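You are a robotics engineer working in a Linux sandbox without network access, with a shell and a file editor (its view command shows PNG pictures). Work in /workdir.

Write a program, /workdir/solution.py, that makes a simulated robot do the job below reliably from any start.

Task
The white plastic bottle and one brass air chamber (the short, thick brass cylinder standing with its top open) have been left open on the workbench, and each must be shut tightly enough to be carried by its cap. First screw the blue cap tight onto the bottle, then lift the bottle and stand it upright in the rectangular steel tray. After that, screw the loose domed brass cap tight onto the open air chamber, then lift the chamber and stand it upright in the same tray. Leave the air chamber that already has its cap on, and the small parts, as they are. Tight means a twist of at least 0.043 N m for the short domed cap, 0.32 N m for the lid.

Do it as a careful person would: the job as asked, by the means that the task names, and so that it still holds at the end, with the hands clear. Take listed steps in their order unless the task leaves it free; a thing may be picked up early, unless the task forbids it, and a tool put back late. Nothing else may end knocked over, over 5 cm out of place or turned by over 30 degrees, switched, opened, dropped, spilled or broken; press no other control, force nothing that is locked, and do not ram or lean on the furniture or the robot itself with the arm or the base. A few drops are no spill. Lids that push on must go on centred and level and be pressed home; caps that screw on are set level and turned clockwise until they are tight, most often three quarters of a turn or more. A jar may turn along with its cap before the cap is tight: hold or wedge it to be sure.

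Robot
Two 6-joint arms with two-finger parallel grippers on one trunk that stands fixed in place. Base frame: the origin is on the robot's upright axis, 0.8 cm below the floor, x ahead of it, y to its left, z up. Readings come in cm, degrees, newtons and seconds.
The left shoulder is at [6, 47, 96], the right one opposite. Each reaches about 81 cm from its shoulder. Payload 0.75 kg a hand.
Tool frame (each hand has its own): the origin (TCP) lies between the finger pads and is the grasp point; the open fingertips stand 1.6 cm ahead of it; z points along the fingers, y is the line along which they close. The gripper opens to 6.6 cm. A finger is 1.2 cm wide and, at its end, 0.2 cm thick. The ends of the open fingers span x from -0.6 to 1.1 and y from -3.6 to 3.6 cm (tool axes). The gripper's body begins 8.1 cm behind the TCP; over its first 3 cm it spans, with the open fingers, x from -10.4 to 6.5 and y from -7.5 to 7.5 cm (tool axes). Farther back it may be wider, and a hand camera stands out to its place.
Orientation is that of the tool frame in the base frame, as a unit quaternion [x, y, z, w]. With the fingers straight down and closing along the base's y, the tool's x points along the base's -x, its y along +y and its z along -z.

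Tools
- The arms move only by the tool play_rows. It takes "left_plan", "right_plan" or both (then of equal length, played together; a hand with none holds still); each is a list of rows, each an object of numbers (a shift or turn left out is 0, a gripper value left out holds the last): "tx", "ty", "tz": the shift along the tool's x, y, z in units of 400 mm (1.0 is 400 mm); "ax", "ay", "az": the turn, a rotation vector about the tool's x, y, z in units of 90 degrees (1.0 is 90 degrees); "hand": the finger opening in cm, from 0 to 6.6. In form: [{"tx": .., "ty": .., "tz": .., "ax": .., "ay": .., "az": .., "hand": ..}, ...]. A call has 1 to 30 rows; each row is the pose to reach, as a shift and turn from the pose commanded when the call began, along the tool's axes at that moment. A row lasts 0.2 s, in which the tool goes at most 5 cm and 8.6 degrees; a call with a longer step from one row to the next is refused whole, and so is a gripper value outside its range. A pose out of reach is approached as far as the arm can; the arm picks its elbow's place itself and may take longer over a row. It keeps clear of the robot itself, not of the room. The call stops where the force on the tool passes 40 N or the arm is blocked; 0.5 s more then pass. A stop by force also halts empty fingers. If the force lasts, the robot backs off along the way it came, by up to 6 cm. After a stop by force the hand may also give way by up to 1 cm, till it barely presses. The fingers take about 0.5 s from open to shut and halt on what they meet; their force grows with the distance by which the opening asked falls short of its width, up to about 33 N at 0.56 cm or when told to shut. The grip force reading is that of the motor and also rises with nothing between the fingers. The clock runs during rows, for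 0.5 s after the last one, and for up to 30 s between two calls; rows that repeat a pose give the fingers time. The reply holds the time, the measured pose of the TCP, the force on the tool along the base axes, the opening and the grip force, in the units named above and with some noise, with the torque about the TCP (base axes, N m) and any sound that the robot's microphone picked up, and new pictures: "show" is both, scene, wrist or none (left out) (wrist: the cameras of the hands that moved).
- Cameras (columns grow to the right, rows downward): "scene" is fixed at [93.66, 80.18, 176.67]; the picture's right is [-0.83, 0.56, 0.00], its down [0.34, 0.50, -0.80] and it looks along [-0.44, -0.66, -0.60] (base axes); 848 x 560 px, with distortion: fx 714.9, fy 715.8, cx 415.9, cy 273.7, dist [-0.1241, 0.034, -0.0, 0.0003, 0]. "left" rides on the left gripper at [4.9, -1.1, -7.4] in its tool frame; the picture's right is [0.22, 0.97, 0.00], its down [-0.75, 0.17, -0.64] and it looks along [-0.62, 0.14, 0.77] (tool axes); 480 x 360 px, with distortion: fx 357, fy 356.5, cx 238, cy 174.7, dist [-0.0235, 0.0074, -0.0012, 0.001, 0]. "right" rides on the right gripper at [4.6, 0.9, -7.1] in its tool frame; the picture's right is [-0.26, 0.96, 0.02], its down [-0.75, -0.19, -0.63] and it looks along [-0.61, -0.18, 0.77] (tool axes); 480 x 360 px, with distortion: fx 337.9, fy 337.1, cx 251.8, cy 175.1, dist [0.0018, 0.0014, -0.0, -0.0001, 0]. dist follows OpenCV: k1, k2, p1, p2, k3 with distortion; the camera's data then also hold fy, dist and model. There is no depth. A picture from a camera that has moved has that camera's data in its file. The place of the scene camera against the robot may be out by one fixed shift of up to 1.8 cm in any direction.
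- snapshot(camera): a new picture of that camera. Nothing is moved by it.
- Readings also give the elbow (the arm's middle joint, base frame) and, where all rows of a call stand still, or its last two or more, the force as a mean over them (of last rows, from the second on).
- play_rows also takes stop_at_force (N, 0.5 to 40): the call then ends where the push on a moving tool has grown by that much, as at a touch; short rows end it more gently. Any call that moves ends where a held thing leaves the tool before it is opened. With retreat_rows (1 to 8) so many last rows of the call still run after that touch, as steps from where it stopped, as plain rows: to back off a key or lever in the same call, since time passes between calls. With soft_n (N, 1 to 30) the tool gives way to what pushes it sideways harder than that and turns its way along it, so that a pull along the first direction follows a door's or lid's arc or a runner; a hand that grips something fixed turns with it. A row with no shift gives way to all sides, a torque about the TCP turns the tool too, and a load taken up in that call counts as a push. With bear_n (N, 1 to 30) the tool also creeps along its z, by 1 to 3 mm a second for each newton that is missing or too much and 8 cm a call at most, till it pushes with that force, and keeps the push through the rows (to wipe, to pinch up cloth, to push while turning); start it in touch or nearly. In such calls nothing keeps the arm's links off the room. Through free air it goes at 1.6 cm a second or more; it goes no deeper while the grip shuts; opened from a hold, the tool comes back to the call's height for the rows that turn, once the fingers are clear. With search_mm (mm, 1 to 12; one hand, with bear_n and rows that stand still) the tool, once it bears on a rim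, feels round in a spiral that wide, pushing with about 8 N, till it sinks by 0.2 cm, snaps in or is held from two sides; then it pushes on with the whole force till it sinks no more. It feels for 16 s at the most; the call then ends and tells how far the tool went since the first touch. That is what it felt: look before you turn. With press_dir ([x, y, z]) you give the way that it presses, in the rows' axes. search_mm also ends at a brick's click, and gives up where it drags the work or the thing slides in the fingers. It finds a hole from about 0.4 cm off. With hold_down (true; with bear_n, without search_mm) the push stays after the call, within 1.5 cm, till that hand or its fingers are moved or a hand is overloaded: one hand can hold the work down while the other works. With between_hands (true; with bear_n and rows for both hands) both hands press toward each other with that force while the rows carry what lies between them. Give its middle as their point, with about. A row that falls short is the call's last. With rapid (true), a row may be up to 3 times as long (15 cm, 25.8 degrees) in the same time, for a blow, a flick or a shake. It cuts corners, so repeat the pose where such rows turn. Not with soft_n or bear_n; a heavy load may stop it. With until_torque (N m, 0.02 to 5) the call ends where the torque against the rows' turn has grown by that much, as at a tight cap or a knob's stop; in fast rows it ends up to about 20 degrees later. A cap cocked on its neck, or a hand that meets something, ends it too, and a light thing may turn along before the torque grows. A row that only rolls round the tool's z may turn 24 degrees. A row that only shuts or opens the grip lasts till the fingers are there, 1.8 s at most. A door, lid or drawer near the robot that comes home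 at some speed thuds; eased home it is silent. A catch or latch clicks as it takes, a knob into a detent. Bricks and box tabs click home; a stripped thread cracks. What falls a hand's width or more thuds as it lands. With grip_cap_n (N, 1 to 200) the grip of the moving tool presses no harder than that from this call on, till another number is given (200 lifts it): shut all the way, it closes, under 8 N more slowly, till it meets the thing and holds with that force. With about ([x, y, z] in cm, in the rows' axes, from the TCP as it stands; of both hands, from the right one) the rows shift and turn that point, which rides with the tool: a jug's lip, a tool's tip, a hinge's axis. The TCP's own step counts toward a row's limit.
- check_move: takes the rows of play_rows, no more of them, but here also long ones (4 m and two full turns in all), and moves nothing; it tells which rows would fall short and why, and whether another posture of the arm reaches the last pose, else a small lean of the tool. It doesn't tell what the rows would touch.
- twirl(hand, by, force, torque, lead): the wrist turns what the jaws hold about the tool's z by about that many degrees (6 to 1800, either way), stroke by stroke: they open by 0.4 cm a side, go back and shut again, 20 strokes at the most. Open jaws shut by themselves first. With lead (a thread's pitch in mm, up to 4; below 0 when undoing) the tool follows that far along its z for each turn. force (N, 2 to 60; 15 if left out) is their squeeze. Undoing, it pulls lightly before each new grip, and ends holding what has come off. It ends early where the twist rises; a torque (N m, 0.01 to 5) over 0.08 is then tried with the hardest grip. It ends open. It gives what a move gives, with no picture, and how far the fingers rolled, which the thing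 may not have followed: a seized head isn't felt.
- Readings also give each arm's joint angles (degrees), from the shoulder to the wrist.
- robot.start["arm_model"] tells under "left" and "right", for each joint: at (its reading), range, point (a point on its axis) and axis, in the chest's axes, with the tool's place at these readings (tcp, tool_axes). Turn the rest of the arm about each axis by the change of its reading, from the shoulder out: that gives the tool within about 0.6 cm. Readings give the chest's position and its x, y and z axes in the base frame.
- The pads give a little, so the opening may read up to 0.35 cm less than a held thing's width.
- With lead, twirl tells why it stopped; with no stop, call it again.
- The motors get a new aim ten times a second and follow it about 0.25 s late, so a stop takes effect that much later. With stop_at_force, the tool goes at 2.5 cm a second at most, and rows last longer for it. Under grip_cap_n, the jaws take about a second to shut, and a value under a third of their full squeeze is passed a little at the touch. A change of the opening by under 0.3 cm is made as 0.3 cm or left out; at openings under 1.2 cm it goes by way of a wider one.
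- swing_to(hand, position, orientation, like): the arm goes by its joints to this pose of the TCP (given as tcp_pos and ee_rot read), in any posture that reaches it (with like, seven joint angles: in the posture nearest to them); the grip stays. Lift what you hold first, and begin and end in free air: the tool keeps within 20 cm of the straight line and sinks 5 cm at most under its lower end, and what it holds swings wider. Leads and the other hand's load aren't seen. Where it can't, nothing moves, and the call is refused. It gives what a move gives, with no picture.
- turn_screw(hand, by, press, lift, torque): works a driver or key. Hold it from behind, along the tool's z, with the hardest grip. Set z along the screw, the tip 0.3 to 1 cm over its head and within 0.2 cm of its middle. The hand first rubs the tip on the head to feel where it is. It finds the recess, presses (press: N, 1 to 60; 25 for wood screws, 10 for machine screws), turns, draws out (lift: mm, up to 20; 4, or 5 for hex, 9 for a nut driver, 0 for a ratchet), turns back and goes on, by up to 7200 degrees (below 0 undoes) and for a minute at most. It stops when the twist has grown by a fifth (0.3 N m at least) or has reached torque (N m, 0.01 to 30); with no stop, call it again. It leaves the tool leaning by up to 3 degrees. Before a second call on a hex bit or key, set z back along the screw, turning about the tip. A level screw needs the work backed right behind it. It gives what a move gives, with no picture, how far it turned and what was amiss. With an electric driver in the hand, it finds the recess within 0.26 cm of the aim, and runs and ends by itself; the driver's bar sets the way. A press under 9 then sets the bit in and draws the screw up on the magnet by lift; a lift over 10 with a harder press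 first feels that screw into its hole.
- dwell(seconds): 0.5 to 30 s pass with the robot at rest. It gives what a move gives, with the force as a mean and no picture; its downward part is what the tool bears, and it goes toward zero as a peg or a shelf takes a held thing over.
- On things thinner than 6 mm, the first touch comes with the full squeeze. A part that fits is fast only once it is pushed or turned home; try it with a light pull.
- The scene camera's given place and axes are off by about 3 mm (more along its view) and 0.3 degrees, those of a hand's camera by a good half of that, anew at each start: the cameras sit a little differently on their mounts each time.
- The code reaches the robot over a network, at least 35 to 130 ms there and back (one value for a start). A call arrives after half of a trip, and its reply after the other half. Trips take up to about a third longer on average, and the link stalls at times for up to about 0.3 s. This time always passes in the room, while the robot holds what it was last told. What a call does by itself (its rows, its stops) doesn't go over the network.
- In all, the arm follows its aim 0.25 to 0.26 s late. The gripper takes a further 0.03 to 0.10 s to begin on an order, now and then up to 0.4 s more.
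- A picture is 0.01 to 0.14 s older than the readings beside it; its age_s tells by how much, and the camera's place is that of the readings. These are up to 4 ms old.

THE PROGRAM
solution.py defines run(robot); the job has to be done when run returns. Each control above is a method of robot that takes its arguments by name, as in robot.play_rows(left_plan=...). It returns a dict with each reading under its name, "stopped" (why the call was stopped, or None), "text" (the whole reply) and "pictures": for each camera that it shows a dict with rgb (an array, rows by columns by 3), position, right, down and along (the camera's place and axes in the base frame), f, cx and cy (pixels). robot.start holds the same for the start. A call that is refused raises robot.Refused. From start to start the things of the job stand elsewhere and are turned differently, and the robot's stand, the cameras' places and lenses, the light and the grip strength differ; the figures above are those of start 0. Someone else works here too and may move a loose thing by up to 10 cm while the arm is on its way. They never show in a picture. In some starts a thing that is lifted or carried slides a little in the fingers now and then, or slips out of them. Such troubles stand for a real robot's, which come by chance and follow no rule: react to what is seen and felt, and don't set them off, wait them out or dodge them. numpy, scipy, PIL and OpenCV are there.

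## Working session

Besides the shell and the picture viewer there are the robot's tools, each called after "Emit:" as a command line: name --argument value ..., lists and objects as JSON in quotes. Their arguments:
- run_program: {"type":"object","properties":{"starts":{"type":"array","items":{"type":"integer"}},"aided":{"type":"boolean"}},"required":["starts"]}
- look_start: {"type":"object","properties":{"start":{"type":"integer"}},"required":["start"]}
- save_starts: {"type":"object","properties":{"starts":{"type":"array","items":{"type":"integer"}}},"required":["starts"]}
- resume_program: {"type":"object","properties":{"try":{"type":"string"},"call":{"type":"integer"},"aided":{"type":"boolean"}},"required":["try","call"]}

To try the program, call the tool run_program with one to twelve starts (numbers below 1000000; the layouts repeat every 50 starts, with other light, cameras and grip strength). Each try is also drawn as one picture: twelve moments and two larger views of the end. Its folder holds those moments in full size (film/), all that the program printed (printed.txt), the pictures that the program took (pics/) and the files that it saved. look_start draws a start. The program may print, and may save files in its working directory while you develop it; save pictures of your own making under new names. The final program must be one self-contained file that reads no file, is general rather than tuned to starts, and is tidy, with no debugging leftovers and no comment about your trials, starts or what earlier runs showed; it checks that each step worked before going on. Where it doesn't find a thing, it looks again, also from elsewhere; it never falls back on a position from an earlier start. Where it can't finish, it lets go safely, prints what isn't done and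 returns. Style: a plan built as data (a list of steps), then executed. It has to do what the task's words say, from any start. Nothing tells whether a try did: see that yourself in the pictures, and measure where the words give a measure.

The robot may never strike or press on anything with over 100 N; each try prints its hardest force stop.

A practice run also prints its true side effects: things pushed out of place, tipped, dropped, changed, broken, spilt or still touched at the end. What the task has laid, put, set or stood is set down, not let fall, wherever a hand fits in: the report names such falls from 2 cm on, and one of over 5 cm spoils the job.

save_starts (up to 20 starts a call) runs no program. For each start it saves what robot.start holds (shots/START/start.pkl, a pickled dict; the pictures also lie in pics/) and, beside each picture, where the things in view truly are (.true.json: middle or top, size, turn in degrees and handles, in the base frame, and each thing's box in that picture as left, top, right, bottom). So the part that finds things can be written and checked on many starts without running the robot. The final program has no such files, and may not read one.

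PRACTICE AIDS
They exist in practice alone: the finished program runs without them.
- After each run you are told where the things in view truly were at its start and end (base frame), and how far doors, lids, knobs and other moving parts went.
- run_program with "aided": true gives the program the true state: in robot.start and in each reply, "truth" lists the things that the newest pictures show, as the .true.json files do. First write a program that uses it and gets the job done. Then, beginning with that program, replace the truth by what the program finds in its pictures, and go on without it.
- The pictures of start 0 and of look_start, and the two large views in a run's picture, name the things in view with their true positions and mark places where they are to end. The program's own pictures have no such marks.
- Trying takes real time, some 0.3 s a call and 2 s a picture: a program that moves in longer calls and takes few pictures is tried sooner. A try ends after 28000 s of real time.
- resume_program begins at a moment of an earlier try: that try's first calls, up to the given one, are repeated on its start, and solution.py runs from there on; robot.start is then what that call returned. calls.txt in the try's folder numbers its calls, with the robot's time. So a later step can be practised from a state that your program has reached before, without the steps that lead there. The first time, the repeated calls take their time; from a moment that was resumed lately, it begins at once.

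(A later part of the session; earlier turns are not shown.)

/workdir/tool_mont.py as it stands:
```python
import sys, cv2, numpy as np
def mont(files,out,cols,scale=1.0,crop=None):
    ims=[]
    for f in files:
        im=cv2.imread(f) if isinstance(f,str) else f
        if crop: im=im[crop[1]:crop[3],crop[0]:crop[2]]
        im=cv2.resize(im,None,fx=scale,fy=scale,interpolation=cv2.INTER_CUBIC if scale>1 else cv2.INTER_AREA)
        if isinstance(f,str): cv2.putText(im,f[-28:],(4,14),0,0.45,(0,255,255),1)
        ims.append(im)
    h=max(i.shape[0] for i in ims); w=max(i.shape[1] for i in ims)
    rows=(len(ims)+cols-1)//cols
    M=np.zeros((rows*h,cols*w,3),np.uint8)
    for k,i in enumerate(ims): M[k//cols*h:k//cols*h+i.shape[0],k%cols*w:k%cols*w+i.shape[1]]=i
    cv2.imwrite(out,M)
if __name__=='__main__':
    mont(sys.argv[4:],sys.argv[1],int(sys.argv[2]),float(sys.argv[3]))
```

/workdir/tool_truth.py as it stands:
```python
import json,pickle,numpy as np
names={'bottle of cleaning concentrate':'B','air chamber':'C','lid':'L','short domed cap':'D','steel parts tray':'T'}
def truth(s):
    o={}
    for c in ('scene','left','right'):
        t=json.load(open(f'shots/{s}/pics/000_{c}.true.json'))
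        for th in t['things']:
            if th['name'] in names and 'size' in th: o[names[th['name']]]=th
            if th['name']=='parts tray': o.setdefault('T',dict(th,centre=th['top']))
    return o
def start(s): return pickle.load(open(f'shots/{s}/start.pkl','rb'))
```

View /workdir/v/a.png

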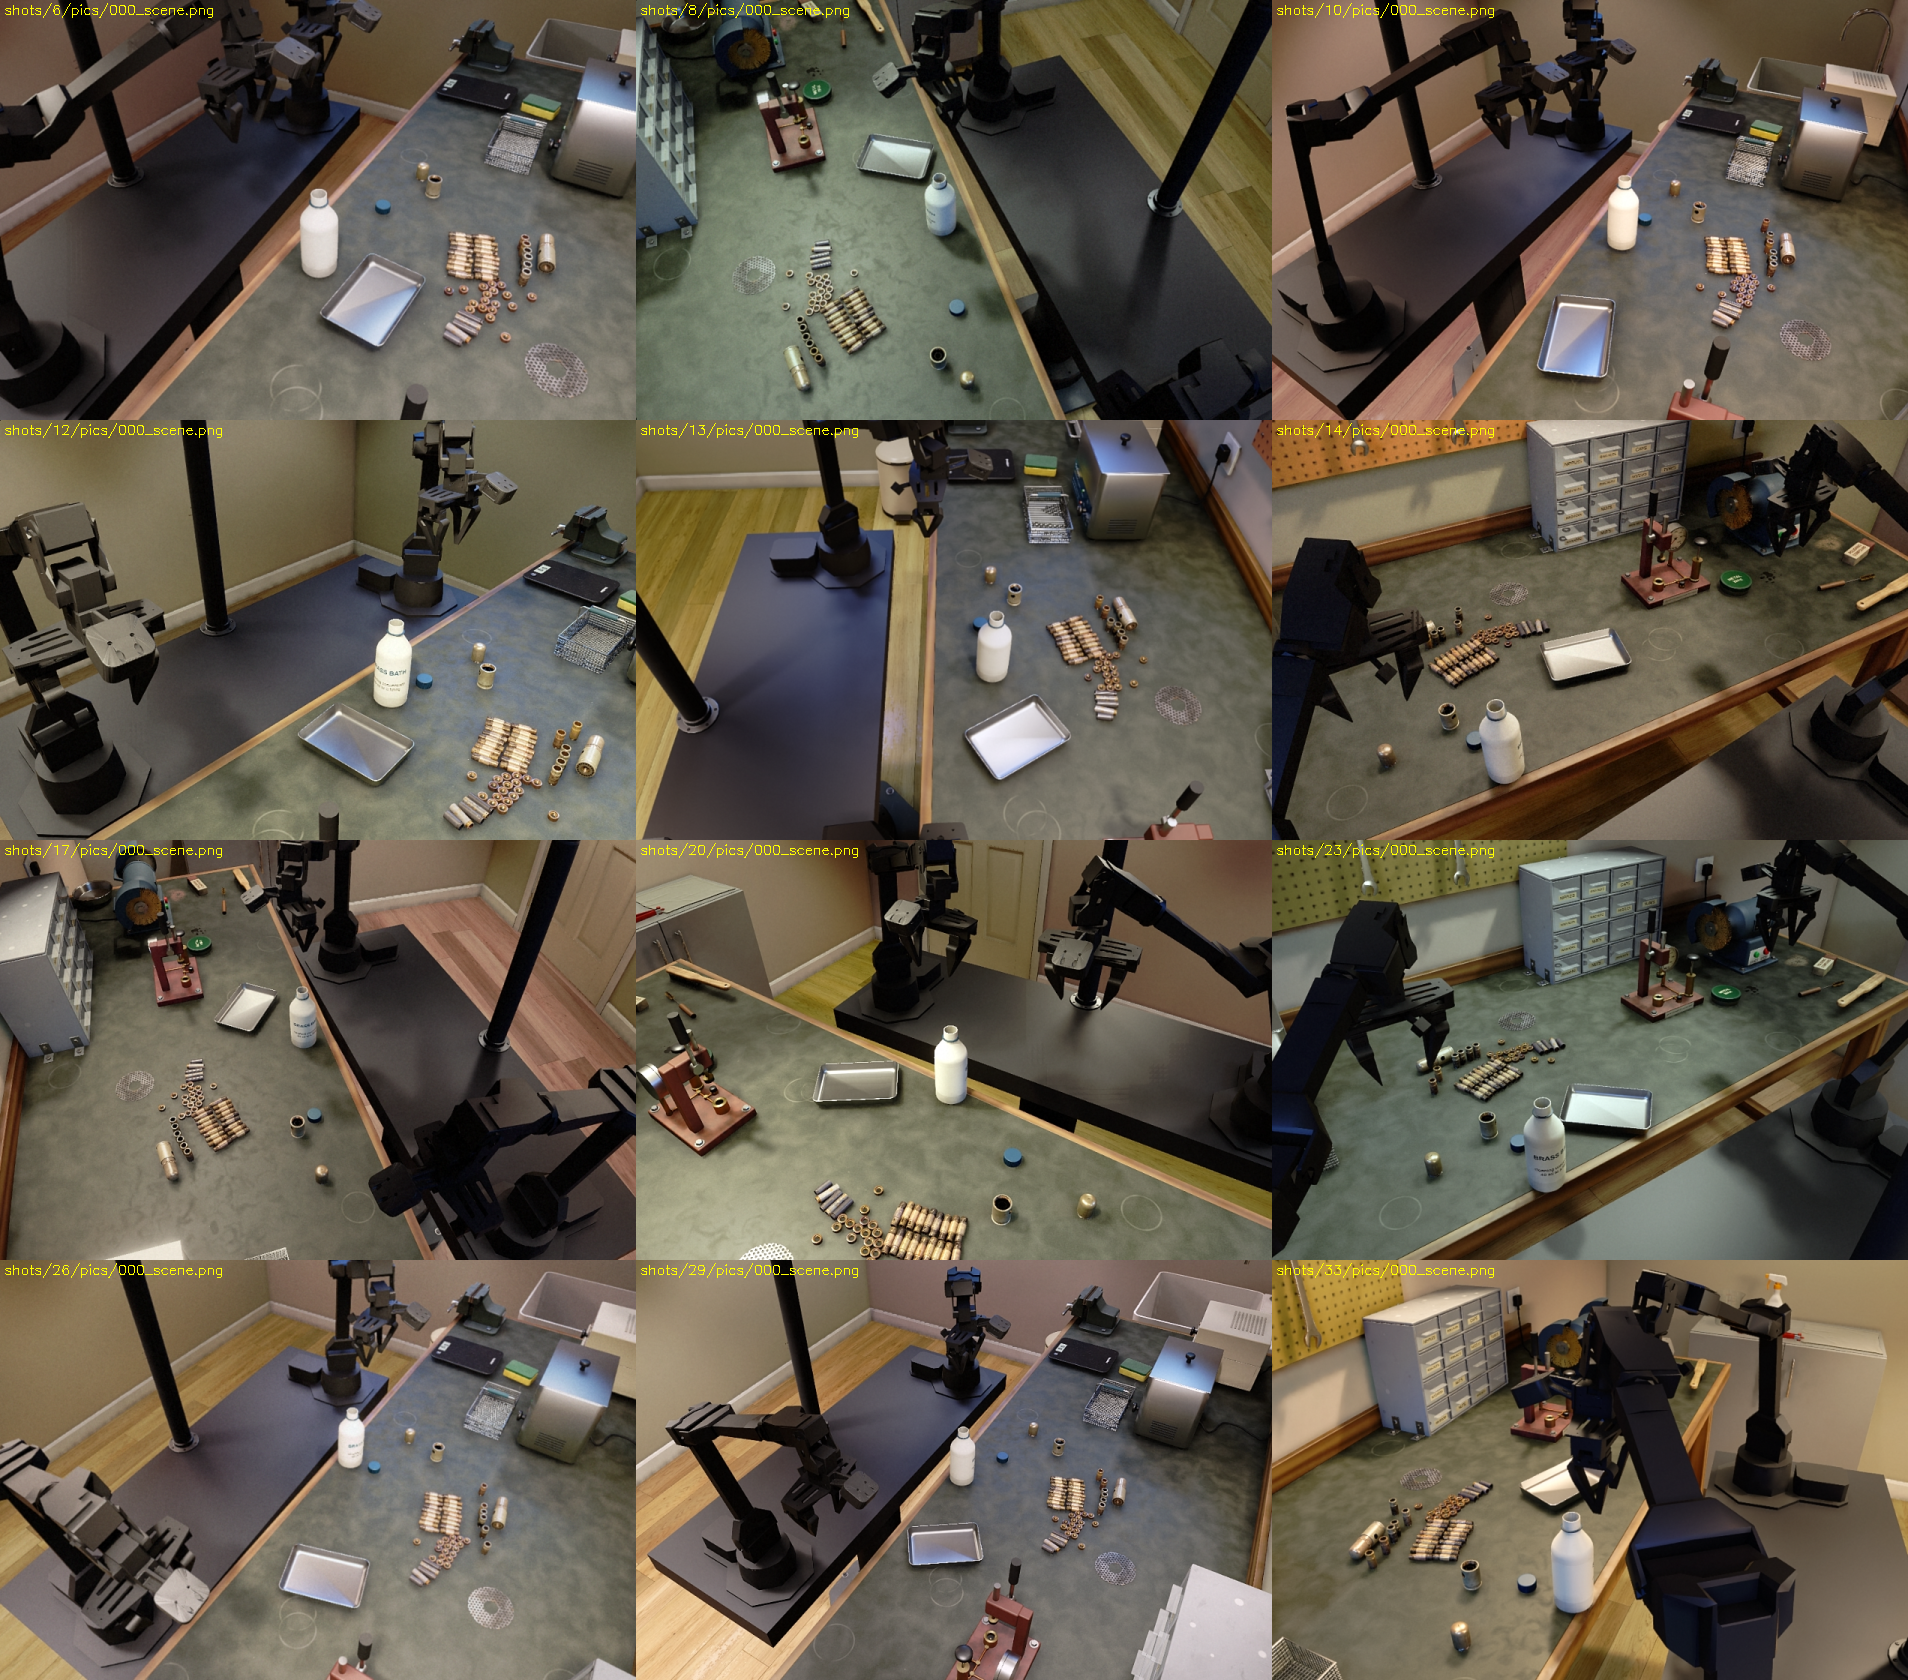

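View /workdir/v/b.png

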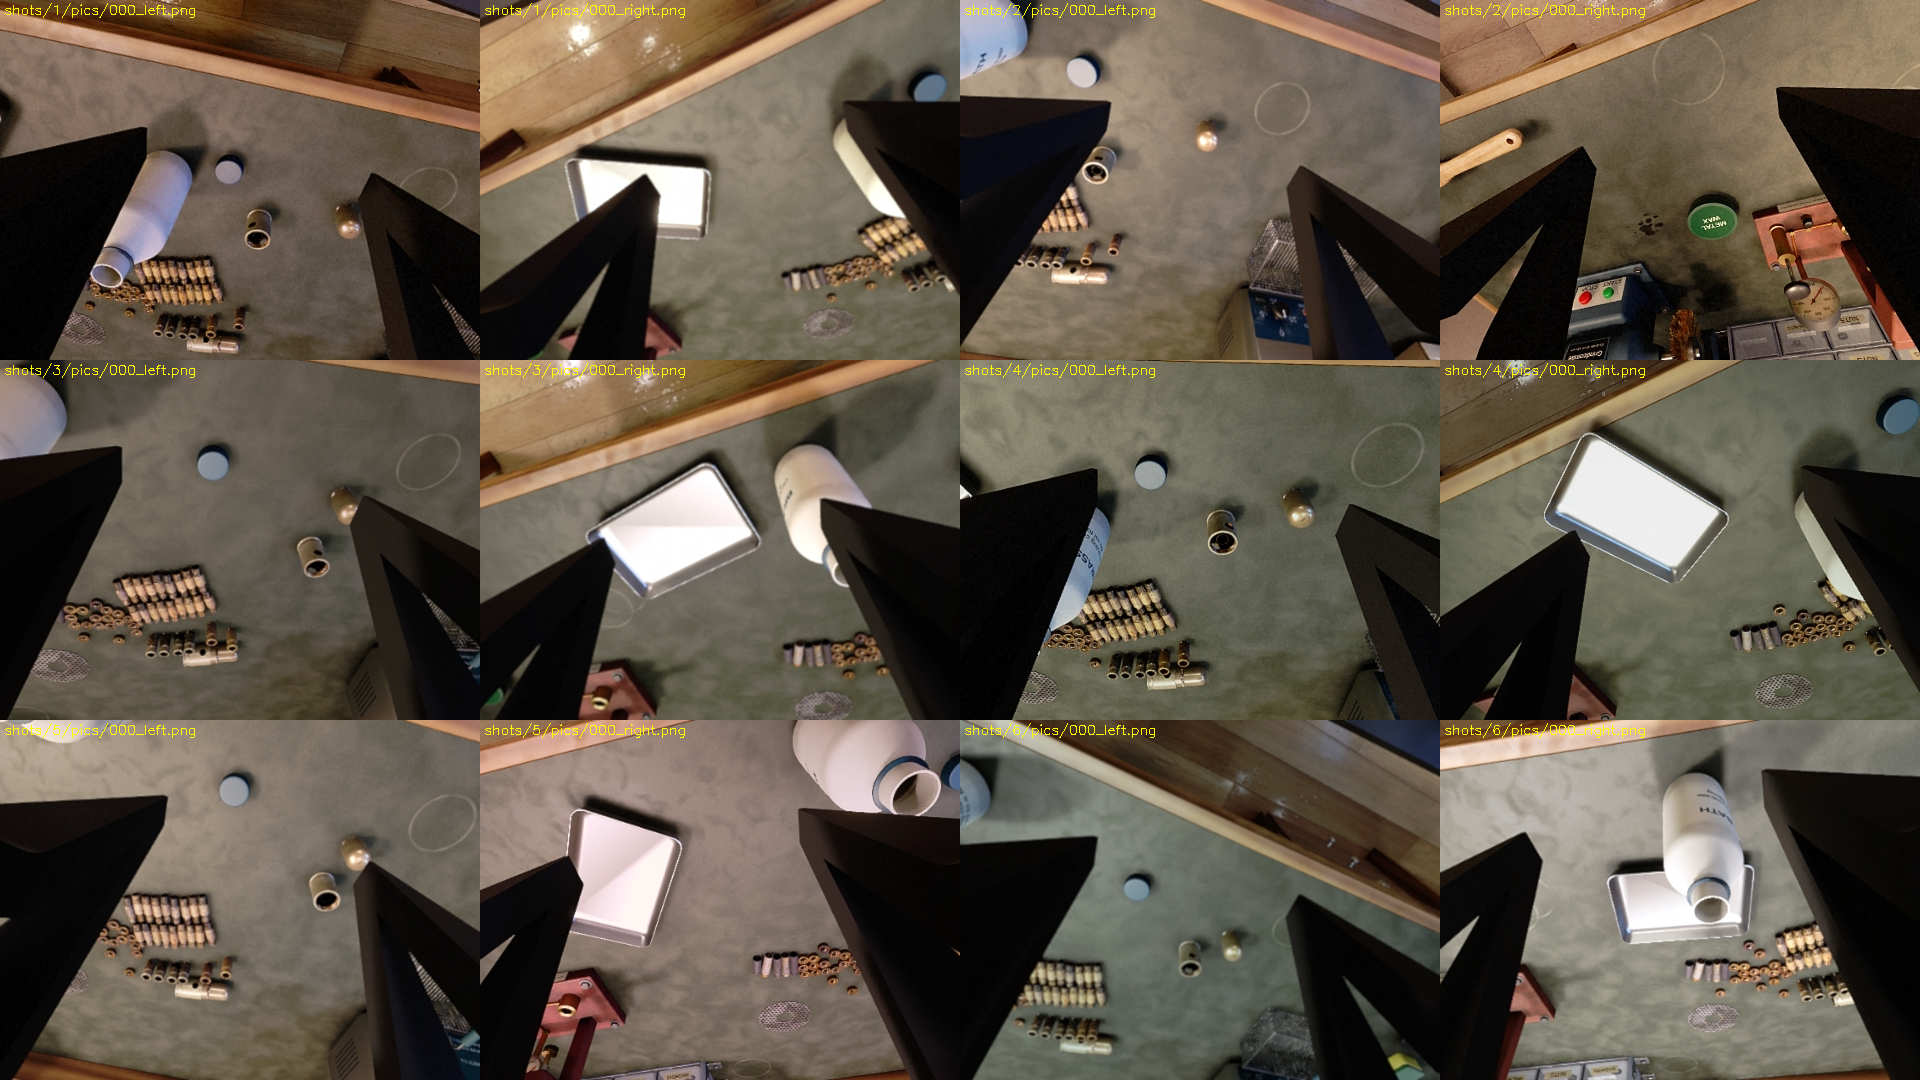

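```bash
cd /workdir; cat > tool_pnp.py <<'E'
import json,numpy as np
from scipy.spatial.transform import Rotation as Rot
from scipy.optimize import least_squares
def proj(c,P,R=None,p=None):
    if R is None: R=np.array([c['right'],c['down'],c['along']]).T; p=np.array(c['position'])
    q=(np.asarray(P)-p)@R
    x=q[...,0]/q[...,2];y=q[...,1]/q[...,2];k1,k2,p1,p2,k3=c['dist'];r=x*x+y*y
    s=1+k1*r+k2*r*r
    return np.stack([c['f']*(x*s+2*p1*x*y+p2*(r+2*x*x))+c['cx'],c['fy']*(y*s+p1*(r+2*y*y)+2*p2*x*y)+c['cy']],-1)
A=np.linspace(0,2*np.pi,48,endpoint=False)
def pts(th):
    c=np.array(th['centre']);n=th['name']
    def rev(prof): return np.concatenate([np.stack([r*np.cos(A),r*np.sin(A),0*A+z],1) for r,z in prof])
    if th.get('tilt',0)>2: return None
    if n=='lid': return c+rev([(1.6,-.8),(1.6,.8)])
    if n=='air chamber': return c+rev([(1.5,-2.1),(1.45,2.1)])
    if n=='short domed cap': return c+rev([(1.1,-2),(1.35,-1.2),(1.35,1.0),(1.1,1.6),(.6,1.9)])
def pnp(c,things,tcp):
    R0=np.array([c['right'],c['down'],c['along']]).T;p0=np.array(c['position']);tcp=np.array(tcp)
    T=[t for t in things if 'box' in t and 'size' in t and 'centre' in t and max(t['size'])<5]
    def res(x):
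        D=Rot.from_rotvec(x[:3]).as_matrix();R=D@R0;p=tcp+x[3:]+D@(p0-tcp);o=[]
        for t in T:
            P=pts(t);b=np.array(t['box'],float)
            if P is None: o+=list(proj(c,t['centre'],R,p)-(b[:2]+b[2:])/2)
            else:
                u=proj(c,P,R,p);o+=list(np.r_[u.min(0),u.max(0)]-b)
        return np.r_[o,x[3:]*0.7]
    r=least_squares(res,np.zeros(6),loss='soft_l1');r=least_squares(res,r.x,loss='cauchy')
    return np.degrees(r.x[:3]),r.x[3:],np.median(abs(r.fun)),len(T)
if __name__=='__main__':
    from tool_truth import *
    np.set_printoptions(precision=2,suppress=True)
    for s in range(20):
        d=start(s);o=[]
        for cam in ('left','scene'):
            t=json.load(open(f'shots/{s}/pics/000_{cam}.true.json'))['things']
            c=d['pictures'][cam]
            a=pnp(c,t,d['left_tcp_pos'] if cam=='left' else c['position']); o+=[cam,a[0],a[1],round(a[2],2),a[3]]
        print(s,*o)
E
python3 tool_pnp.py
python3 - <<'E'
from tool_truth import *
from scipy.spatial.transform import Rotation as Rot
np.set_printoptions(precision=2,suppress=True)
for h in ('left','right'):
    X=[]
    for s in range(36):
        d=start(s);c=d['pictures'][h];R=Rot.from_quat(d[h+'_ee_rot']).as_matrix()
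        X.append(np.r_[(c['position']-d[h+'_tcp_pos'])@R,c['along']@R,c['right']@R,c['f'],c['cx'],c['cy'],c['dist'][0]])
    X=np.array(X);print(h,X.min(0),X.max(0),sep='\n')
E
```

```text
0 left [-2.29  1.58  1.81] [-0.35 -0.22  0.41] 0.25 13 scene [ 0.3  -0.07  0.19] [-1.11  0.43  0.02] 0.3 13
1 left [-4.67  2.15  3.45] [-1.15 -0.69 -0.01] 0.32 13 scene [ 0.39 -0.54 -0.11] [ 0.58  0.59 -0.16] 0.15 13
2 left [2.27 0.14 0.61] [0.83 0.66 0.04] 0.44 7 scene [0.38 0.17 0.84] [-0.39  0.81 -0.94] 0.27 8
3 left [ 3.92 -3.72  1.18] [ 0.44 -0.08 -0.25] 0.31 13 scene [-0.26  0.2   0.26] [-0.25 -0.28  0.23] 0.24 13
4 left [-2.18 -1.33 -2.38] [-0.34 -1.28 -0.48] 0.27 12 scene [-0.41  0.51 -0.28] [-0.39 -0.55 -0.57] 0.27 13
5 left [0.86 2.74 0.44] [0.05 0.77 0.28] 0.26 13 scene [-0.27 -0.78  0.36] [ 0.59 -0.38 -0.08] 0.21 13
6 left [ 2.15 -1.02  3.62] [ 0.19  0.19 -0.75] 0.32 11 scene [-0.08 -0.5  -0.25] [ 0.49 -1.01  0.42] 0.25 12
7 left [-2.76  1.85  1.53] [-0.09  0.09  0.02] 0.31 10 scene [ 0.15  0.18 -0.27] [ 0.45 -1.68  0.02] 0.28 13
8 left [0. 0. 0.] [0. 0. 0.] 0.0 0 scene [-0.33 -0.01  0.2 ] [ 0.5  -0.63 -0.33] 0.32 8
9 left [1.68 0.47 1.28] [0.34 0.13 0.05] 0.24 11 scene [0.29 0.15 0.2 ] [-0.53  1.17 -0.21] 0.37 13
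10 left [-1.89 -0.72 -1.92] [-0.54 -0.24 -0.05] 0.15 8 scene [ 0.48 -0.38 -0.  ] [0.97 0.05 0.02] 0.29 8
11 left [-0.95  0.84 -5.08] [-0.44 -0.27 -0.17] 0.27 12 scene [-0.44  0.25 -0.61] [ 0.34 -1.14  0.08] 0.31 13
12 left [ 0.3  -2.34 -1.37] [ 0.07 -0.54  0.11] 0.25 6 scene [ 0.25  0.23 -0.39] [ 1.84 -0.22 -0.42] 0.32 6
13 left [ 2.23 -0.56  2.1 ] [ 0.22  0.08 -0.1 ] 0.34 6 scene [0.2  0.19 0.53] [-0.34  0.44 -0.52] 0.24 6
14 left [ 1.5  -1.8  -0.49] [-0.26  0.45  0.34] 0.44 3 scene [ 0.05 -0.35  0.01] [ 0.63 -1.08 -0.3 ] 0.59 4
15 left [-2.42  0.45 -2.29] [-0.29  1.05 -0.32] 0.4 8 scene [-0.33 -0.08  0.23] [-1.18  0.03 -0.42] 0.33 10
16 left [0.55 0.46 0.08] [ 0.08 -0.19 -0.55] 0.22 13 scene [ 0.08  0.89 -0.  ] [-0.26  0.47  0.11] 0.13 13
17 left [0. 0. 0.] [0. 0. 0.] 0.0 0 scene [ 0.13 -0.04  0.25] [ 1.09  0.01 -0.24] 0.28 7
18 left [ 0.95 -3.15 -0.65] [-0.01 -0.54 -1.01] 0.32 9 scene [0.25 0.52 0.  ] [1.86 1.33 0.52] 0.28 11
19 left [-1.17  2.69 -2.25] [-0.    0.48 -0.14] 0.27 13 scene [ 0.46 -0.35  0.07] [1.47 0.21 0.05] 0.23 13
left
[  4.52  -1.93  -7.54  -0.63   0.07   0.75   0.15   0.94  -0.09 298.9
 229.4  169.2   -0.02]
[  5.64  -0.78  -6.91  -0.49   0.24   0.85   0.34   0.99   0.1  372.3
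 252.2  190.8    0.05]
right
[  4.44   0.7   -7.6   -0.64  -0.22   0.76  -0.36   0.93  -0.08 292.5
 225.6  169.2   -0.02]
[  5.51   1.91  -7.01  -0.5   -0.07   0.85  -0.16   0.99   0.08 377.3
 254.4  190.8    0.06]
```

```bash
cd /workdir
cat > explib.py <<'E'
import numpy as np, pickle, time
from scipy.spatial.transform import Rotation as Rot
np.set_printoptions(precision=2,suppress=True,linewidth=200)
DOWN=np.diag([-1.,1.,-1.])
def rz(a): return Rot.from_euler('z',a,degrees=True).as_matrix()
def ry(a): return Rot.from_euler('y',a,degrees=True).as_matrix()
def rx(a): return Rot.from_euler('x',a,degrees=True).as_matrix()
def att(head,lean=0,roll=0): return rz(head)@ry(-lean)@DOWN@rz(roll)
SH={'left':np.array([6,47,96.]),'right':np.array([6,-47,96.])}
def heading(h,p): return np.degrees(np.arctan2(p[1]-SH[h][1],p[0]-SH[h][0]))
class X:
    def __init__(s,robot):
        s.robot=robot;s.r=robot.start;s.log=[('start',{},robot.start)];s.T={};s.upd()
    def upd(s):
        t=s.r.get('truth')
        if t:
            for th in (t['things'] if isinstance(t,dict) else t):
                if 'size' in th and 'centre' in th: s.T[th['name']]=th
    def call(s,name,**k):
        s.r=getattr(s.robot,name)(**k);s.log.append((name,k,s.r));s.upd()
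        if s.r.get('stopped'): print('  STOPPED',s.r['stopped'])
        return s.r
    def pose(s,h): return np.array(s.r[h+'_tcp_pos']),Rot.from_quat(s.r[h+'_ee_rot']).as_matrix()
    def rows(s,h,p,R,step=4,turn=8,hand=None,hold=0):
        p0,R0=s.pose(h)
        if R is None:R=R0
        t=R0.T@(np.array(p)-p0);a=np.degrees(Rot.from_matrix(R0.T@R).as_rotvec())
        n=int(max(1,np.ceil(np.linalg.norm(t)/step),np.ceil(np.linalg.norm(a)/turn)))
        return [s.row(t*f,a*f,hand) for f in list(np.arange(1,n+1)/n)+[1]*hold]
    def row(s,t=(0,0,0),a=(0,0,0),hand=None):
        d=dict(tx=t[0]/40,ty=t[1]/40,tz=t[2]/40,ax=a[0]/90,ay=a[1]/90,az=a[2]/90)
        if hand is not None:d['hand']=hand
        return {k:float(v) for k,v in d.items()}
    def play(s,h,rows,**k): return s.call('play_rows',**{h+'_plan':rows},**k)
    def go(s,h,p,R=None,n=1,step=4,turn=8,hand=None,v=True,**k):
        if R is None:R=s.pose(h)[1]
        for i in range(n):
            s.play(h,s.rows(h,p,R,step,turn,hand),**k)
            q,Q=s.pose(h)
            if v:print(len(s.log)-1,h,'to',np.array(p),'err',q-p,np.degrees(Rot.from_matrix(Q@R.T).as_rotvec()),'F',s.r[h+'_contact_force'],'M',s.r[h+'_moment'],'J',s.r[h+'_joint angles'])
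    def grip(s,h,w,**k):
        s.play(h,[s.row(hand=w)]*2,**k);print(len(s.log)-1,'grip',h,s.r[h+'_opening'],s.r[h+'_grasp_force'])
    def snap(s,c): return s.call('snapshot',camera=c)['pictures'][c]
    def save(s,f='log.pkl'): pickle.dump(s.log,open(f,'wb'))
    def th(s,*names):
        for n in names:
            t=s.T.get(N[n]);print('   truth',n,{k:v for k,v in t.items() if k not in('name','size','box')})
    def at(s,n): return np.array(s.T[N[n]]['centre'])
N=dict(B='bottle of cleaning concentrate',C='air chamber',L='lid',D='short domed cap',T='steel parts tray')
def run(robot):
    x=X(robot)
    try: main(x)
    finally: x.save()
E
cat > e1.py <<'E'
def main(x):
    print(type(x.r['truth']),str(x.r['truth'])[:300])
    z=x.at('C')[2]-2.1
    x.go('right',[25,-30,z+30],att(30))
    h='left'
    C=x.at('C');D=x.at('D');L=x.at('L')
    p=np.array([46,18,z+24])
    for roll in (0,-40,-80,-120,0,40,80,120):
        x.go(h,p,att(heading(h,p),0,roll),n=1+(roll==0)*2);x.snap(h)
    print(x.r['text'])
    for p,lean in (([40,25,z+20],0),([35,25,z+30],0),([47,21,z+12],0),([C[0],C[1],z+9],0),([C[0]-3,C[1]+2,z+7],20),([D[0],D[1],z+8],0),([D[0]-3,D[1]+1,z+5],35),([D[0]-3,D[1]+1,z+12],0),([L[0]-2,L[1]+2,z+12],0)):
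        x.go(h,p,att(heading(h,p),lean),n=2);x.snap(h)
    x.snap('scene')
    p0,R0=x.pose(h)
    for ax in range(3):
        for sg in (1,-1):
            o=[]
            for i in range(8):
                t=np.zeros(3);t[ax]=0.1*sg
                x.play(h,[x.row(t)]);o.append(R0.T@(x.pose(h)[0]-p0))
            print(ax,sg,np.array(o).T)
E
cat explib.py e1.py > solution.py
```

```text
(no output)
```

Emit:
run_program --starts '[0]' --aided true

```text
start 0: the program crashed; ended at 5 s after 5 calls; force stops 0; side effects: none; picture: runs/003_start0/film.png
truly, at the start (base frame, cm): bottle of cleaning concentrate middle [50.4, 3.6, 97.2], turned 74.0 degrees; parts tray top [46.7, -12.8, 89.2], turned -160.0 degrees; air chamber middle [50.9, 18.6, 90.9], turned 3.0 degrees; lid middle [41.7, 14.5, 89.6], turned -90.0 degrees; short domed cap middle [44.6, 29.5, 90.8], turned -90.0 degrees; steel parts tray middle [46.7, -12.8, 89.9], turned -160.0 degrees; threaded pipe nipple middle [58.5, 14.3, 89.5], turned -76.0 degrees; threaded pipe nipple middle [59.0, 13.1, 89.5], turned -77.0 degrees; threaded pipe nipple middle [59.6, 11.9, 89.5], turned -77.0 degrees; threaded pipe nipple middle [59.9, 10.5, 89.5], turned -80.0 degrees; threaded pipe nipple middle [60.0, 9.2, 89.5], turned -81.0 degrees; threaded pipe nipple middle [60.6, 8.0, 89.5], turned -79.0 degrees; threaded pipe nipple middle [62.6, 16.0, 89.5], turned -72.0 degrees; threaded pipe nipple middle [60.7, 6.7, 89.5], turned -80.0 degrees; threaded pipe nipple middle [61.0, 5.5, 89.5], turned -79.0 degrees; threaded pipe nipple middle [63.5, 14.6, 89.5], turned -80.0 degrees
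truly, at the end (base frame, cm): bottle of cleaning concentrate middle [50.4, 3.6, 97.2], turned 74.0 degrees; parts tray top [46.7, -12.8, 89.2], turned -160.0 degrees; air chamber middle [50.9, 18.6, 90.9], turned 3.0 degrees; lid middle [41.7, 14.5, 89.6], turned -90.0 degrees; short domed cap middle [44.6, 29.5, 90.8], turned -90.0 degrees; threaded pipe nipple middle [58.5, 14.3, 89.5], turned -76.0 degrees; threaded pipe nipple middle [59.0, 13.1, 89.5], turned -77.0 degrees; threaded pipe nipple middle [59.6, 11.9, 89.5], turned -77.0 degrees; threaded pipe nipple middle [59.9, 10.5, 89.5], turned -80.0 degrees; threaded pipe nipple middle [60.0, 9.2, 89.5], turned -81.0 degrees; threaded pipe nipple middle [62.6, 16.0, 89.5], turned -72.0 degrees; threaded pipe nipple middle [60.6, 8.0, 89.5], turned -79.0 degrees; threaded pipe nipple middle [63.5, 14.6, 89.5], turned -80.0 degrees; threaded pipe nipple middle [60.7, 6.7, 89.5], turned -80.0 degrees; threaded pipe nipple middle [63.9, 13.4, 89.5], turned -80.0 degrees; threaded pipe nipple middle [64.1, 12.1, 89.5], turned -80.0 degrees
truly, parts that move: clamp ram slides from 0 (shut) to 32 (open) mm: 0 at the start, 0 to 0 on the way, 0 at the end; clamp lever turns from 0 (shut) to 90 (open) degrees: 0 at the start, 0 to 0 on the way, 0 at the end
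<class 'list'> [{'name': 'bottle of cleaning concentrate', 'centre': [50.4, 3.6, 97.2], 'size': [6.4, 6.4, 16.8], 'yaw': 74.0, 'tilt': 0, 'foot_top_z': [88.8, 105.6]}, {'name': 'parts tray', 'top': [46.7, -12.8, 89.2], 'size': [15.6, 10.1], 'yaw': -160.0}, {'name': 'air chamber', 'centre': [50.9, 18.6, 90.9], 'siz
1 right to [ 25.  -30.  118.8] err [ 0.28  0.34 -0.22] [ 0.05  0.25 -0.34] F [9.3, 8.7, 9.3] M [0.21, -0.34, -0.1] J [41.7, -14.0, 0.0, 80.4, 0.3, 113.8, 12.1]
2 left to [ 46.   18.  112.8] err [-1.91  0.11  0.46] [-0.22 -0.29  4.84] F [-12.7, 8.7, -8.1] M [-0.18, -0.32, 0.08] J [37.2, 38.0, 0.0, 16.9, 0.0, 124.8, 6.1]
3 left to [ 46.   18.  112.8] err [-1.68  0.1   0.25] [-0.22 -0.29  3.89] F [-12.6, 7.4, -7.9] M [-0.18, -0.24, 0.02] J [37.0, 38.2, 0.0, 16.9, 0.0, 124.5, 4.9]
4 left to [ 46.   18.  112.8] err [-1.6   0.13  0.29] [-0.29 -0.51  3.31] F [0.3, -0.9, 5.3] M [0.21, 0.36, 0.02] J [36.9, 38.6, 0.0, 16.2, 0.0, 124.7, 4.3]
Traceback (most recent call last):
  File "solution.py", line 52, in run
    try: main(x)
         ~~~~^^^
  File "solution.py", line 62, in main
    x.go(h,p,att(heading(h,p),0,roll),n=1+(roll==0)*2);x.snap(h)
    ~~~~^^^^^^^^^^^^^^^^^^^^^^^^^^^^^^^^^^^^^^^^^^^^^^
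  File "solution.py", line 38, in go
    s.play(h,s.rows(h,p,R,step,turn,hand),**k)
             ~~~~~~^^^^^^^^^^^^^^^^^^^^^^
  File "solution.py", line 25, in rows
    p0,R0=s.pose(h)
          ~~~~~~^^^
  File "solution.py", line 23, in pose
    def pose(s,h): return np.array(s.r[h+'_tcp_pos']),Rot.from_quat(s.r[h+'_ee_rot']).as_matrix()
                                   ~~~^^^^^^^^^^^^^^
KeyError: 'left_tcp_pos'
```

```bash
cd /workdir; python3 - <<'E'
s=open('explib.py').read()
s=s.replace("s.r=getattr(s.robot,name)(**k);s.log.append((name,k,s.r));s.upd()","r=getattr(s.robot,name)(**k);s.r={**s.r,'truth':None,'pictures':{},**r};s.log.append((name,k,s.r));s.upd()")
open('explib.py','w').write(s)
s=open('e1.py').read()
s=s.replace("p=np.array([46,18,z+24])","p=np.array([40,20,z+23])").replace("    print(type(x.r['truth']),str(x.r['truth'])[:300])\n","").replace("0.1*sg","0.2*sg")
open('e1.py','w').write(s)
E
cat explib.py e1.py > solution.py; ls runs/003_start0 runs/003_start0/pics; cat runs/003_start0/calls.txt | cut -c1-300
```

```text
runs/003_start0:
calls.txt
film
film.png
log.pkl
pics
printed.txt
solution.py

runs/003_start0/pics:
000_left.json
000_left.png
000_right.json
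000_right.png
000_scene.json
000_scene.png
005_left.json
005_left.png
1 1.8 s play_rows
2 3.4 s play_rows
3 4.2 s play_rows
4 4.9 s play_rows
5 5.0 s snapshot
```

Emit:
run_program --starts '[0]' --aided true

```text
start 0: the program ran to its end; ended at 79 s after 97 calls; force stops 0; side effects: none; picture: runs/004_start0/film.png
truly, at the start (base frame, cm): bottle of cleaning concentrate middle [50.4, 3.6, 97.2], turned 74.0 degrees; parts tray top [46.7, -12.8, 89.2], turned -160.0 degrees; air chamber middle [50.9, 18.6, 90.9], turned 3.0 degrees; lid middle [41.7, 14.5, 89.6], turned -90.0 degrees; short domed cap middle [44.6, 29.5, 90.8], turned -90.0 degrees; steel parts tray middle [46.7, -12.8, 89.9], turned -160.0 degrees; threaded pipe nipple middle [58.5, 14.3, 89.5], turned -76.0 degrees; threaded pipe nipple middle [59.0, 13.1, 89.5], turned -77.0 degrees; threaded pipe nipple middle [59.6, 11.9, 89.5], turned -77.0 degrees; threaded pipe nipple middle [59.9, 10.5, 89.5], turned -80.0 degrees; threaded pipe nipple middle [60.0, 9.2, 89.5], turned -81.0 degrees; threaded pipe nipple middle [60.6, 8.0, 89.5], turned -79.0 degrees; threaded pipe nipple middle [62.6, 16.0, 89.5], turned -72.0 degrees; threaded pipe nipple middle [60.7, 6.7, 89.5], turned -80.0 degrees; threaded pipe nipple middle [61.0, 5.5, 89.5], turned -79.0 degrees; threaded pipe nipple middle [63.5, 14.6, 89.5], turned -80.0 degrees
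truly, at the end (base frame, cm): bottle of cleaning concentrate middle [50.4, 3.6, 97.2], turned 74.0 degrees; parts tray top [46.7, -12.8, 89.2], turned -160.0 degrees; air chamber middle [50.9, 18.6, 90.9], turned 3.0 degrees; lid middle [41.7, 14.5, 89.6], turned -90.0 degrees; short domed cap middle [44.6, 29.5, 90.8], turned -90.0 degrees; threaded pipe nipple middle [58.5, 14.3, 89.5], turned -76.0 degrees; threaded pipe nipple middle [59.0, 13.1, 89.5], turned -77.0 degrees; threaded pipe nipple middle [59.6, 11.9, 89.5], turned -77.0 degrees; threaded pipe nipple middle [59.9, 10.5, 89.5], turned -80.0 degrees; threaded pipe nipple middle [60.0, 9.2, 89.5], turned -81.0 degrees; threaded pipe nipple middle [60.6, 8.0, 89.5], turned -79.0 degrees; threaded pipe nipple middle [62.6, 16.0, 89.5], turned -72.0 degrees; threaded pipe nipple middle [60.7, 6.7, 89.5], turned -80.0 degrees; threaded pipe nipple middle [63.5, 14.6, 89.5], turned -80.0 degrees; threaded pipe nipple middle [61.0, 5.5, 89.5], turned -79.0 degrees; threaded pipe nipple middle [63.9, 13.4, 89.5], turned -80.0 degrees
truly, parts that move: clamp ram slides from 0 (shut) to 32 (open) mm: 0 at the start, 0 to 0 on the way, 0 at the end; clamp lever turns from 0 (shut) to 90 (open) degrees: 0 at the start, 0 to 0 on the way, 0 at the end
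1  -0.04 -0.86] [0.75 1.33 0.07] F [17.3, -10.9, 0.4] M [0.25, 0.3, -0.01] J [32.3, 17.1, 0.0, 90.5, 0.1, 54.0, 0.1]
35 left to [47.9 20.6 95.8] err [-0.06 -0.08 -0.13] [-0.11  0.1  -0.49] F [11.6, -9.6, -0.9] M [0.2, 0.17, 0.02] J [32.2, 16.0, 0.0, 90.9, 0.4, 53.0, -0.7]
37 left to [44.6 29.5 96.8] err [-0.31 -0.12 -0.34] [-0.43 -0.38 -0.21] F [-1.0, -1.0, -9.6] M [-0.15, -0.29, 0.01] J [24.6, 13.7, 0.0, 90.4, 0.3, 75.5, -0.1]
38 left to [44.6 29.5 96.8] err [-0.12  0.09  0.52] [-0.34  0.07  0.26] F [-6.0, 2.1, -8.2] M [-0.27, -0.33, 0.01] J [24.2, 13.7, 0.0, 88.7, 0.3, 77.5, 0.0]
40 left to [41.6 30.5 93.8] err [0.51 0.03 0.34] [ 0.11  0.04 -0.06] F [13.0, -8.3, -1.3] M [0.16, 0.23, -0.02] J [24.4, -5.9, 0.0, 127.9, 0.7, 23.1, -1.2]
41 left to [41.6 30.5 93.8] err [ 0.04  0.21 -0.09] [-0.   -0.16  0.17] F [13.6, -5.4, -1.1] M [0.14, 0.39, 0.0] J [24.6, -6.4, 0.0, 129.6, -0.2, 21.6, 0.1]
43 left to [ 41.6  30.5 100.8] err [-0.46  0.13  0.58] [-0.73 -1.72  0.38] F [-13.4, 6.6, -5.9] M [-0.05, -0.25, -0.02] J [25.0, 4.7, 0.0, 93.1, -0.1, 80.4, 0.5]
44 left to [ 41.6  30.5 100.8] err [-0.08 -0.04  0.1 ] [ 0.14  0.09 -0.09] F [-14.8, 6.4, -7.0] M [-0.21, -0.32, 0.04] J [25.0, 6.9, 0.0, 91.1, -0.1, 82.2, 0.0]
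46 left to [ 39.7  16.5 100.8] err [ 0.    0.38 -0.27] [0.19 0.17 0.2 ] F [-14.0, 13.0, -7.3] M [-0.26, -0.23, 0.01] J [41.8, 18.9, 0.0, 74.8, 0.0, 86.6, -0.2]
47 left to [ 39.7  16.5 100.8] err [ 0.16 -0.14 -0.  ] [ 0.15  0.07 -0.16] F [-13.5, 13.4, -7.5] M [-0.3, -0.22, -0.05] J [42.1, 19.7, 0.0, 73.0, -0.1, 87.4, -0.2]
0 1 [[-0.01  0.    0.16  0.3   0.46  0.67  0.8   1.11]
 [-0.01 -0.01 -0.03 -0.03 -0.06 -0.08 -0.11 -0.11]
 [ 0.01  0.01  0.19  0.36  0.65  1.02  1.01  1.02]]
0 -1 [[ 1.14  0.94  0.77  0.62  0.42  0.22  0.04 -0.14]
 [-0.11 -0.11 -0.11 -0.11 -0.11 -0.16 -0.15 -0.2 ]
 [ 1.01  0.75  0.44  0.23 -0.14 -0.21 -0.12 -0.21]]
1 1 [[-0.2  -0.2  -0.18 -0.2  -0.19 -0.22 -0.19 -0.17]
 [-0.19 -0.01  0.18  0.42  0.61  0.75  1.02  1.21]
 [-0.17 -0.18 -0.24 -0.24 -0.21 -0.21 -0.2  -0.21]]
1 -1 [[-0.17 -0.18 -0.21 -0.19 -0.21 -0.2  -0.22 -0.22]
 [ 1.21  1.05  0.84  0.64  0.48  0.28  0.12 -0.06]
 [-0.21 -0.21 -0.22 -0.21 -0.2  -0.22 -0.21 -0.21]]
2 1 [[-0.23 -0.36 -0.45 -0.37 -0.38 -0.45 -0.43 -0.47]
 [-0.13 -0.14 -0.13 -0.14 -0.13 -0.14 -0.14 -0.13]
 [-0.21 -0.21 -0.02  0.25  0.39  0.55  0.75  0.91]]
2 -1 [[-0.47 -0.36 -0.32 -0.22 -0.2  -0.22 -0.23 -0.22]
 [-0.13 -0.15 -0.14 -0.14 -0.13 -0.15 -0.12 -0.14]
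 [ 0.91  0.92  0.92  0.88  0.71  0.54  0.31  0.11]]
```

```bash
cd /workdir; head -42 runs/004_start0/printed.txt | cut -c1-220; ls runs/004_start0/pics | grep png | tr '\n' ' '; python3 tool_mont.py v/a.png 4 1 $(ls runs/004_start0/pics/*left.png | tail -16)
```

```text
1 right to [ 25.  -30.  118.8] err [ 0.25  0.37 -0.23] [ 0.16  0.28 -0.34] F [9.2, 8.7, 9.2] M [0.22, -0.34, -0.09] J [41.8, -14.0, 0.0, 80.4, 0.4, 113.8, 12.1]
2 left to [ 40.   20.  111.8] err [-0.15  0.28  0.13] [-0.07  0.15  0.39] F [-16.2, 12.1, -11.4] M [0.32, 0.27, 0.06] J [38.2, 17.2, 0.0, 55.3, 0.2, 107.7, 0.1]
3 left to [ 40.   20.  111.8] err [ 0.14  0.   -0.03] [-0.22  0.08  0.03] F [-16.4, 13.2, -13.6] M [-0.21, -0.09, 0.04] J [38.2, 18.0, 0.0, 54.4, 0.3, 107.7, -0.2]
4 left to [ 40.   20.  111.8] err [ 0.08 -0.1  -0.02] [ 0.22 -0.08 -0.19] F [-10.3, 8.8, -7.8] M [-0.16, -0.01, 0.0] J [38.6, 18.0, 0.0, 54.4, -0.2, 107.7, -0.2]
6 left to [ 40.   20.  111.8] err [ 0.01 -0.17 -0.02] [-0.    0.11 -0.74] F [-4.0, 3.5, -2.4] M [-0.16, -0.06, -0.05] J [38.6, 18.0, 0.0, 54.4, 0.0, 107.7, 39.4]
8 left to [ 40.   20.  111.8] err [ 0.14 -0.12 -0.4 ] [0.21 0.08 0.04] F [6.9, -4.8, 3.9] M [-0.02, 0.05, -0.02] J [38.5, 18.0, 0.0, 55.1, -0.1, 107.0, 80.1]
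10 left to [ 40.   20.  111.8] err [ 0.   -0.05 -0.41] [ 0.28  0.55 -0.06] F [13.5, -11.2, 8.2] M [0.19, 0.13, -0.01] J [38.4, 18.0, 0.0, 55.1, 0.2, 107.4, 119.9]
12 left to [ 40.   20.  111.8] err [-0.01  0.04 -0.31] [0.41 0.47 1.  ] F [-3.9, 2.7, -10.4] M [-0.33, -0.27, 0.0] J [38.4, 18.0, 0.0, 54.9, -0.1, 107.7, 0.9]
13 left to [ 40.   20.  111.8] err [ 0.1  -0.02 -0.01] [ 0.11 -0.04 -0.19] F [8.0, -7.6, 2.5] M [0.28, 0.22, 0.08] J [38.4, 18.0, 0.0, 54.4, -0.1, 107.8, -0.3]
14 left to [ 40.   20.  111.8] err [ 0.09 -0.04  0.14] [-0.22 -0.29 -0.34] F [16.9, -13.9, 11.2] M [0.32, 0.29, 0.03] J [38.4, 17.8, 0.0, 54.4, 0.0, 107.6, -0.4]
16 left to [ 40.   20.  111.8] err [0.   0.01 0.15] [-0.23 -0.11  0.63] F [12.2, -10.4, 6.1] M [-0.06, -0.09, 0.03] J [38.4, 17.6, 0.0, 54.6, 0.0, 107.6, -39.5]
18 left to [ 40.   20.  111.8] err [-0.05  0.08  0.01] [ 0.1   0.06 -0.05] F [16.9, -13.1, 12.3] M [0.23, 0.29, 0.04] J [38.4, 17.6, 0.0, 54.9, 0.0, 107.6, -80.2]
20 left to [ 40.   20.  111.8] err [ 0.02  0.   -0.03] [-0.09 -0.13  0.24] F [13.4, -7.7, 7.0] M [-0.05, -0.02, 0.01] J [38.4, 17.6, 0.0, 55.0, 0.0, 107.2, -119.9]
taken
22 left to [ 40.   25.  108.8] err [ 0.07 -0.29 -0.09] [ 0.1   0.33 -1.28] F [17.3, -11.4, 8.9] M [0.08, 0.26, -0.03] J [33.1, 10.1, 0.0, 71.9, 0.1, 98.4, -1.1]
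23 left to [ 40.   25.  108.8] err [ 0.    0.04 -0.05] [-0.11  0.03  0.27] F [16.8, -12.6, 9.4] M [0.23, 0.31, -0.01] J [32.8, 9.4, 0.0, 72.8, 0.1, 97.9, 0.1]
25 left to [ 35.   25.  118.8] err [-0.07  0.08 -0.18] [0.07 0.22 0.35] F [-2.0, 0.9, -10.5] M [-0.23, -0.21, -0.08] J [37.1, 7.1, 0.0, 56.0, 0.1, 117.1, 0.3]
26 left to [ 35.   25.  118.8] err [-0.1   0.11  0.24] [-0.29 -0.14  0.1 ] F [-2.5, 1.8, -10.8] M [-0.29, -0.28, -0.01] J [37.1, 7.1, 0.0, 55.2, 0.1, 117.5, 0.0]
28 left to [ 47.   21.  100.8] err [-0.47  0.18  1.28] [-0.18 -1.02 -0.5 ] F [-18.0, 10.7, -6.6] M [0.14, 0.31, -0.01] J [32.7, 24.3, 0.0, 63.5, -0.4, 91.3, -0.3]
29 left to [ 47.   21.  100.8] err [0.21 0.   0.01] [-0.21 -0.3   0.22] F [-15.0, 8.3, -3.6] M [0.3, 0.29, -0.06] J [32.3, 26.3, 0.0, 62.7, 0.0, 90.7, 0.0]
31 left to [50.9 18.6 97.8] err [ 0.24 -0.06 -0.08] [0.   0.   0.16] F [-24.2, 13.9, -8.0] M [-0.16, -0.32, -0.04] J [32.2, 38.7, 0.0, 47.4, 0.0, 93.9, 0.0]
32 left to [50.9 18.6 97.8] err [ 0.18 -0.02 -0.45] [0.21 0.3  0.16] F [14.3, -7.9, 7.1] M [0.21, 0.31, -0.02] J [32.2, 38.9, 0.0, 47.7, 0.0, 93.8, 0.0]
34 left to [47.9 20.6 95.8] err [-0.1  -0.04 -0.86] [0.75 1.33 0.07] F [17.3, -10.9, 0.4] M [0.25, 0.3, -0.01] J [32.3, 17.1, 0.0, 90.5, 0.1, 54.0, 0.1]
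35 left to [47.9 20.6 95.8] err [-0.06 -0.08 -0.13] [-0.11  0.1  -0.49] F [11.6, -9.6, -0.9] M [0.2, 0.17, 0.02] J [32.2, 16.0, 0.0, 90.9, 0.4, 53.0, -0.7]
37 left to [44.6 29.5 96.8] err [-0.31 -0.12 -0.34] [-0.43 -0.38 -0.21] F [-1.0, -1.0, -9.6] M [-0.15, -0.29, 0.01] J [24.6, 13.7, 0.0, 90.4, 0.3, 75.5, -0.1]
38 left to [44.6 29.5 96.8] err [-0.12  0.09  0.52] [-0.34  0.07  0.26] F [-6.0, 2.1, -8.2] M [-0.27, -0.33, 0.01] J [24.2, 13.7, 0.0, 88.7, 0.3, 77.5, 0.0]
40 left to [41.6 30.5 93.8] err [0.51 0.03 0.34] [ 0.11  0.04 -0.06] F [13.0, -8.3, -1.3] M [0.16, 0.23, -0.02] J [24.4, -5.9, 0.0, 127.9, 0.7, 23.1, -1.2]
41 left to [41.6 30.5 93.8] err [ 0.04  0.21 -0.09] [-0.   -0.16  0.17] F [13.6, -5.4, -1.1] M [0.14, 0.39, 0.0] J [24.6, -6.4, 0.0, 129.6, -0.2, 21.6, 0.1]
43 left to [ 41.6  30.5 100.8] err [-0.46  0.13  0.58] [-0.73 -1.72  0.38] F [-13.4, 6.6, -5.9] M [-0.05, -0.25, -0.02] J [25.0, 4.7, 0.0, 93.1, -0.1, 80.4, 0.5]
44 left to [ 41.6  30.5 100.8] err [-0.08 -0.04  0.1 ] [ 0.14  0.09 -0.09] F [-14.8, 6.4, -7.0] M [-0.21, -0.32, 0.04] J [25.0, 6.9, 0.0, 91.1, -0.1, 82.2, 0.0]
46 left to [ 39.7  16.5 100.8] err [ 0.    0.38 -0.27] [0.19 0.17 0.2 ] F [-14.0, 13.0, -7.3] M [-0.26, -0.23, 0.01] J [41.8, 18.9, 0.0, 74.8, 0.0, 86.6, -0.2]
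47 left to [ 39.7  16.5 100.8] err [ 0.16 -0.14 -0.  ] [ 0.15  0.07 -0.16] F [-13.5, 13.4, -7.5] M [-0.3, -0.22, -0.05] J [42.1, 19.7, 0.0, 73.0, -0.1, 87.4, -0.2]
0 1 [[-0.01  0.    0.16  0.3   0.46  0.67  0.8   1.11]
 [-0.01 -0.01 -0.03 -0.03 -0.06 -0.08 -0.11 -0.11]
 [ 0.01  0.01  0.19  0.36  0.65  1.02  1.01  1.02]]
0 -1 [[ 1.14  0.94  0.77  0.62  0.42  0.22  0.04 -0.14]
 [-0.11 -0.11 -0.11 -0.11 -0.11 -0.16 -0.15 -0.2 ]
 [ 1.01  0.75  0.44  0.23 -0.14 -0.21 -0.12 -0.21]]
1 1 [[-0.2  -0.2  -0.18 -0.2  -0.19 -0.22 -0.19 -0.17]
 [-0.19 -0.01  0.18  0.42  0.61  0.75  1.02  1.21]
 [-0.17 -0.18 -0.24 -0.24 -0.21 -0.21 -0.2  -0.21]]
1 -1 [[-0.17 -0.18 -0.21 -0.19 -0.21 -0.2  -0.22 -0.22]
000_left.png 000_right.png 000_scene.png 005_left.png 008_left.png 010_left.png 012_left.png 017_left.png 019_left.png 022_left.png 024_left.png 028_left.png 031_left.png 035_left.png 038_left.png 041_left.png 045_left.png 048_left.png 052_left.png 055_left.png 056_scene.png 
```

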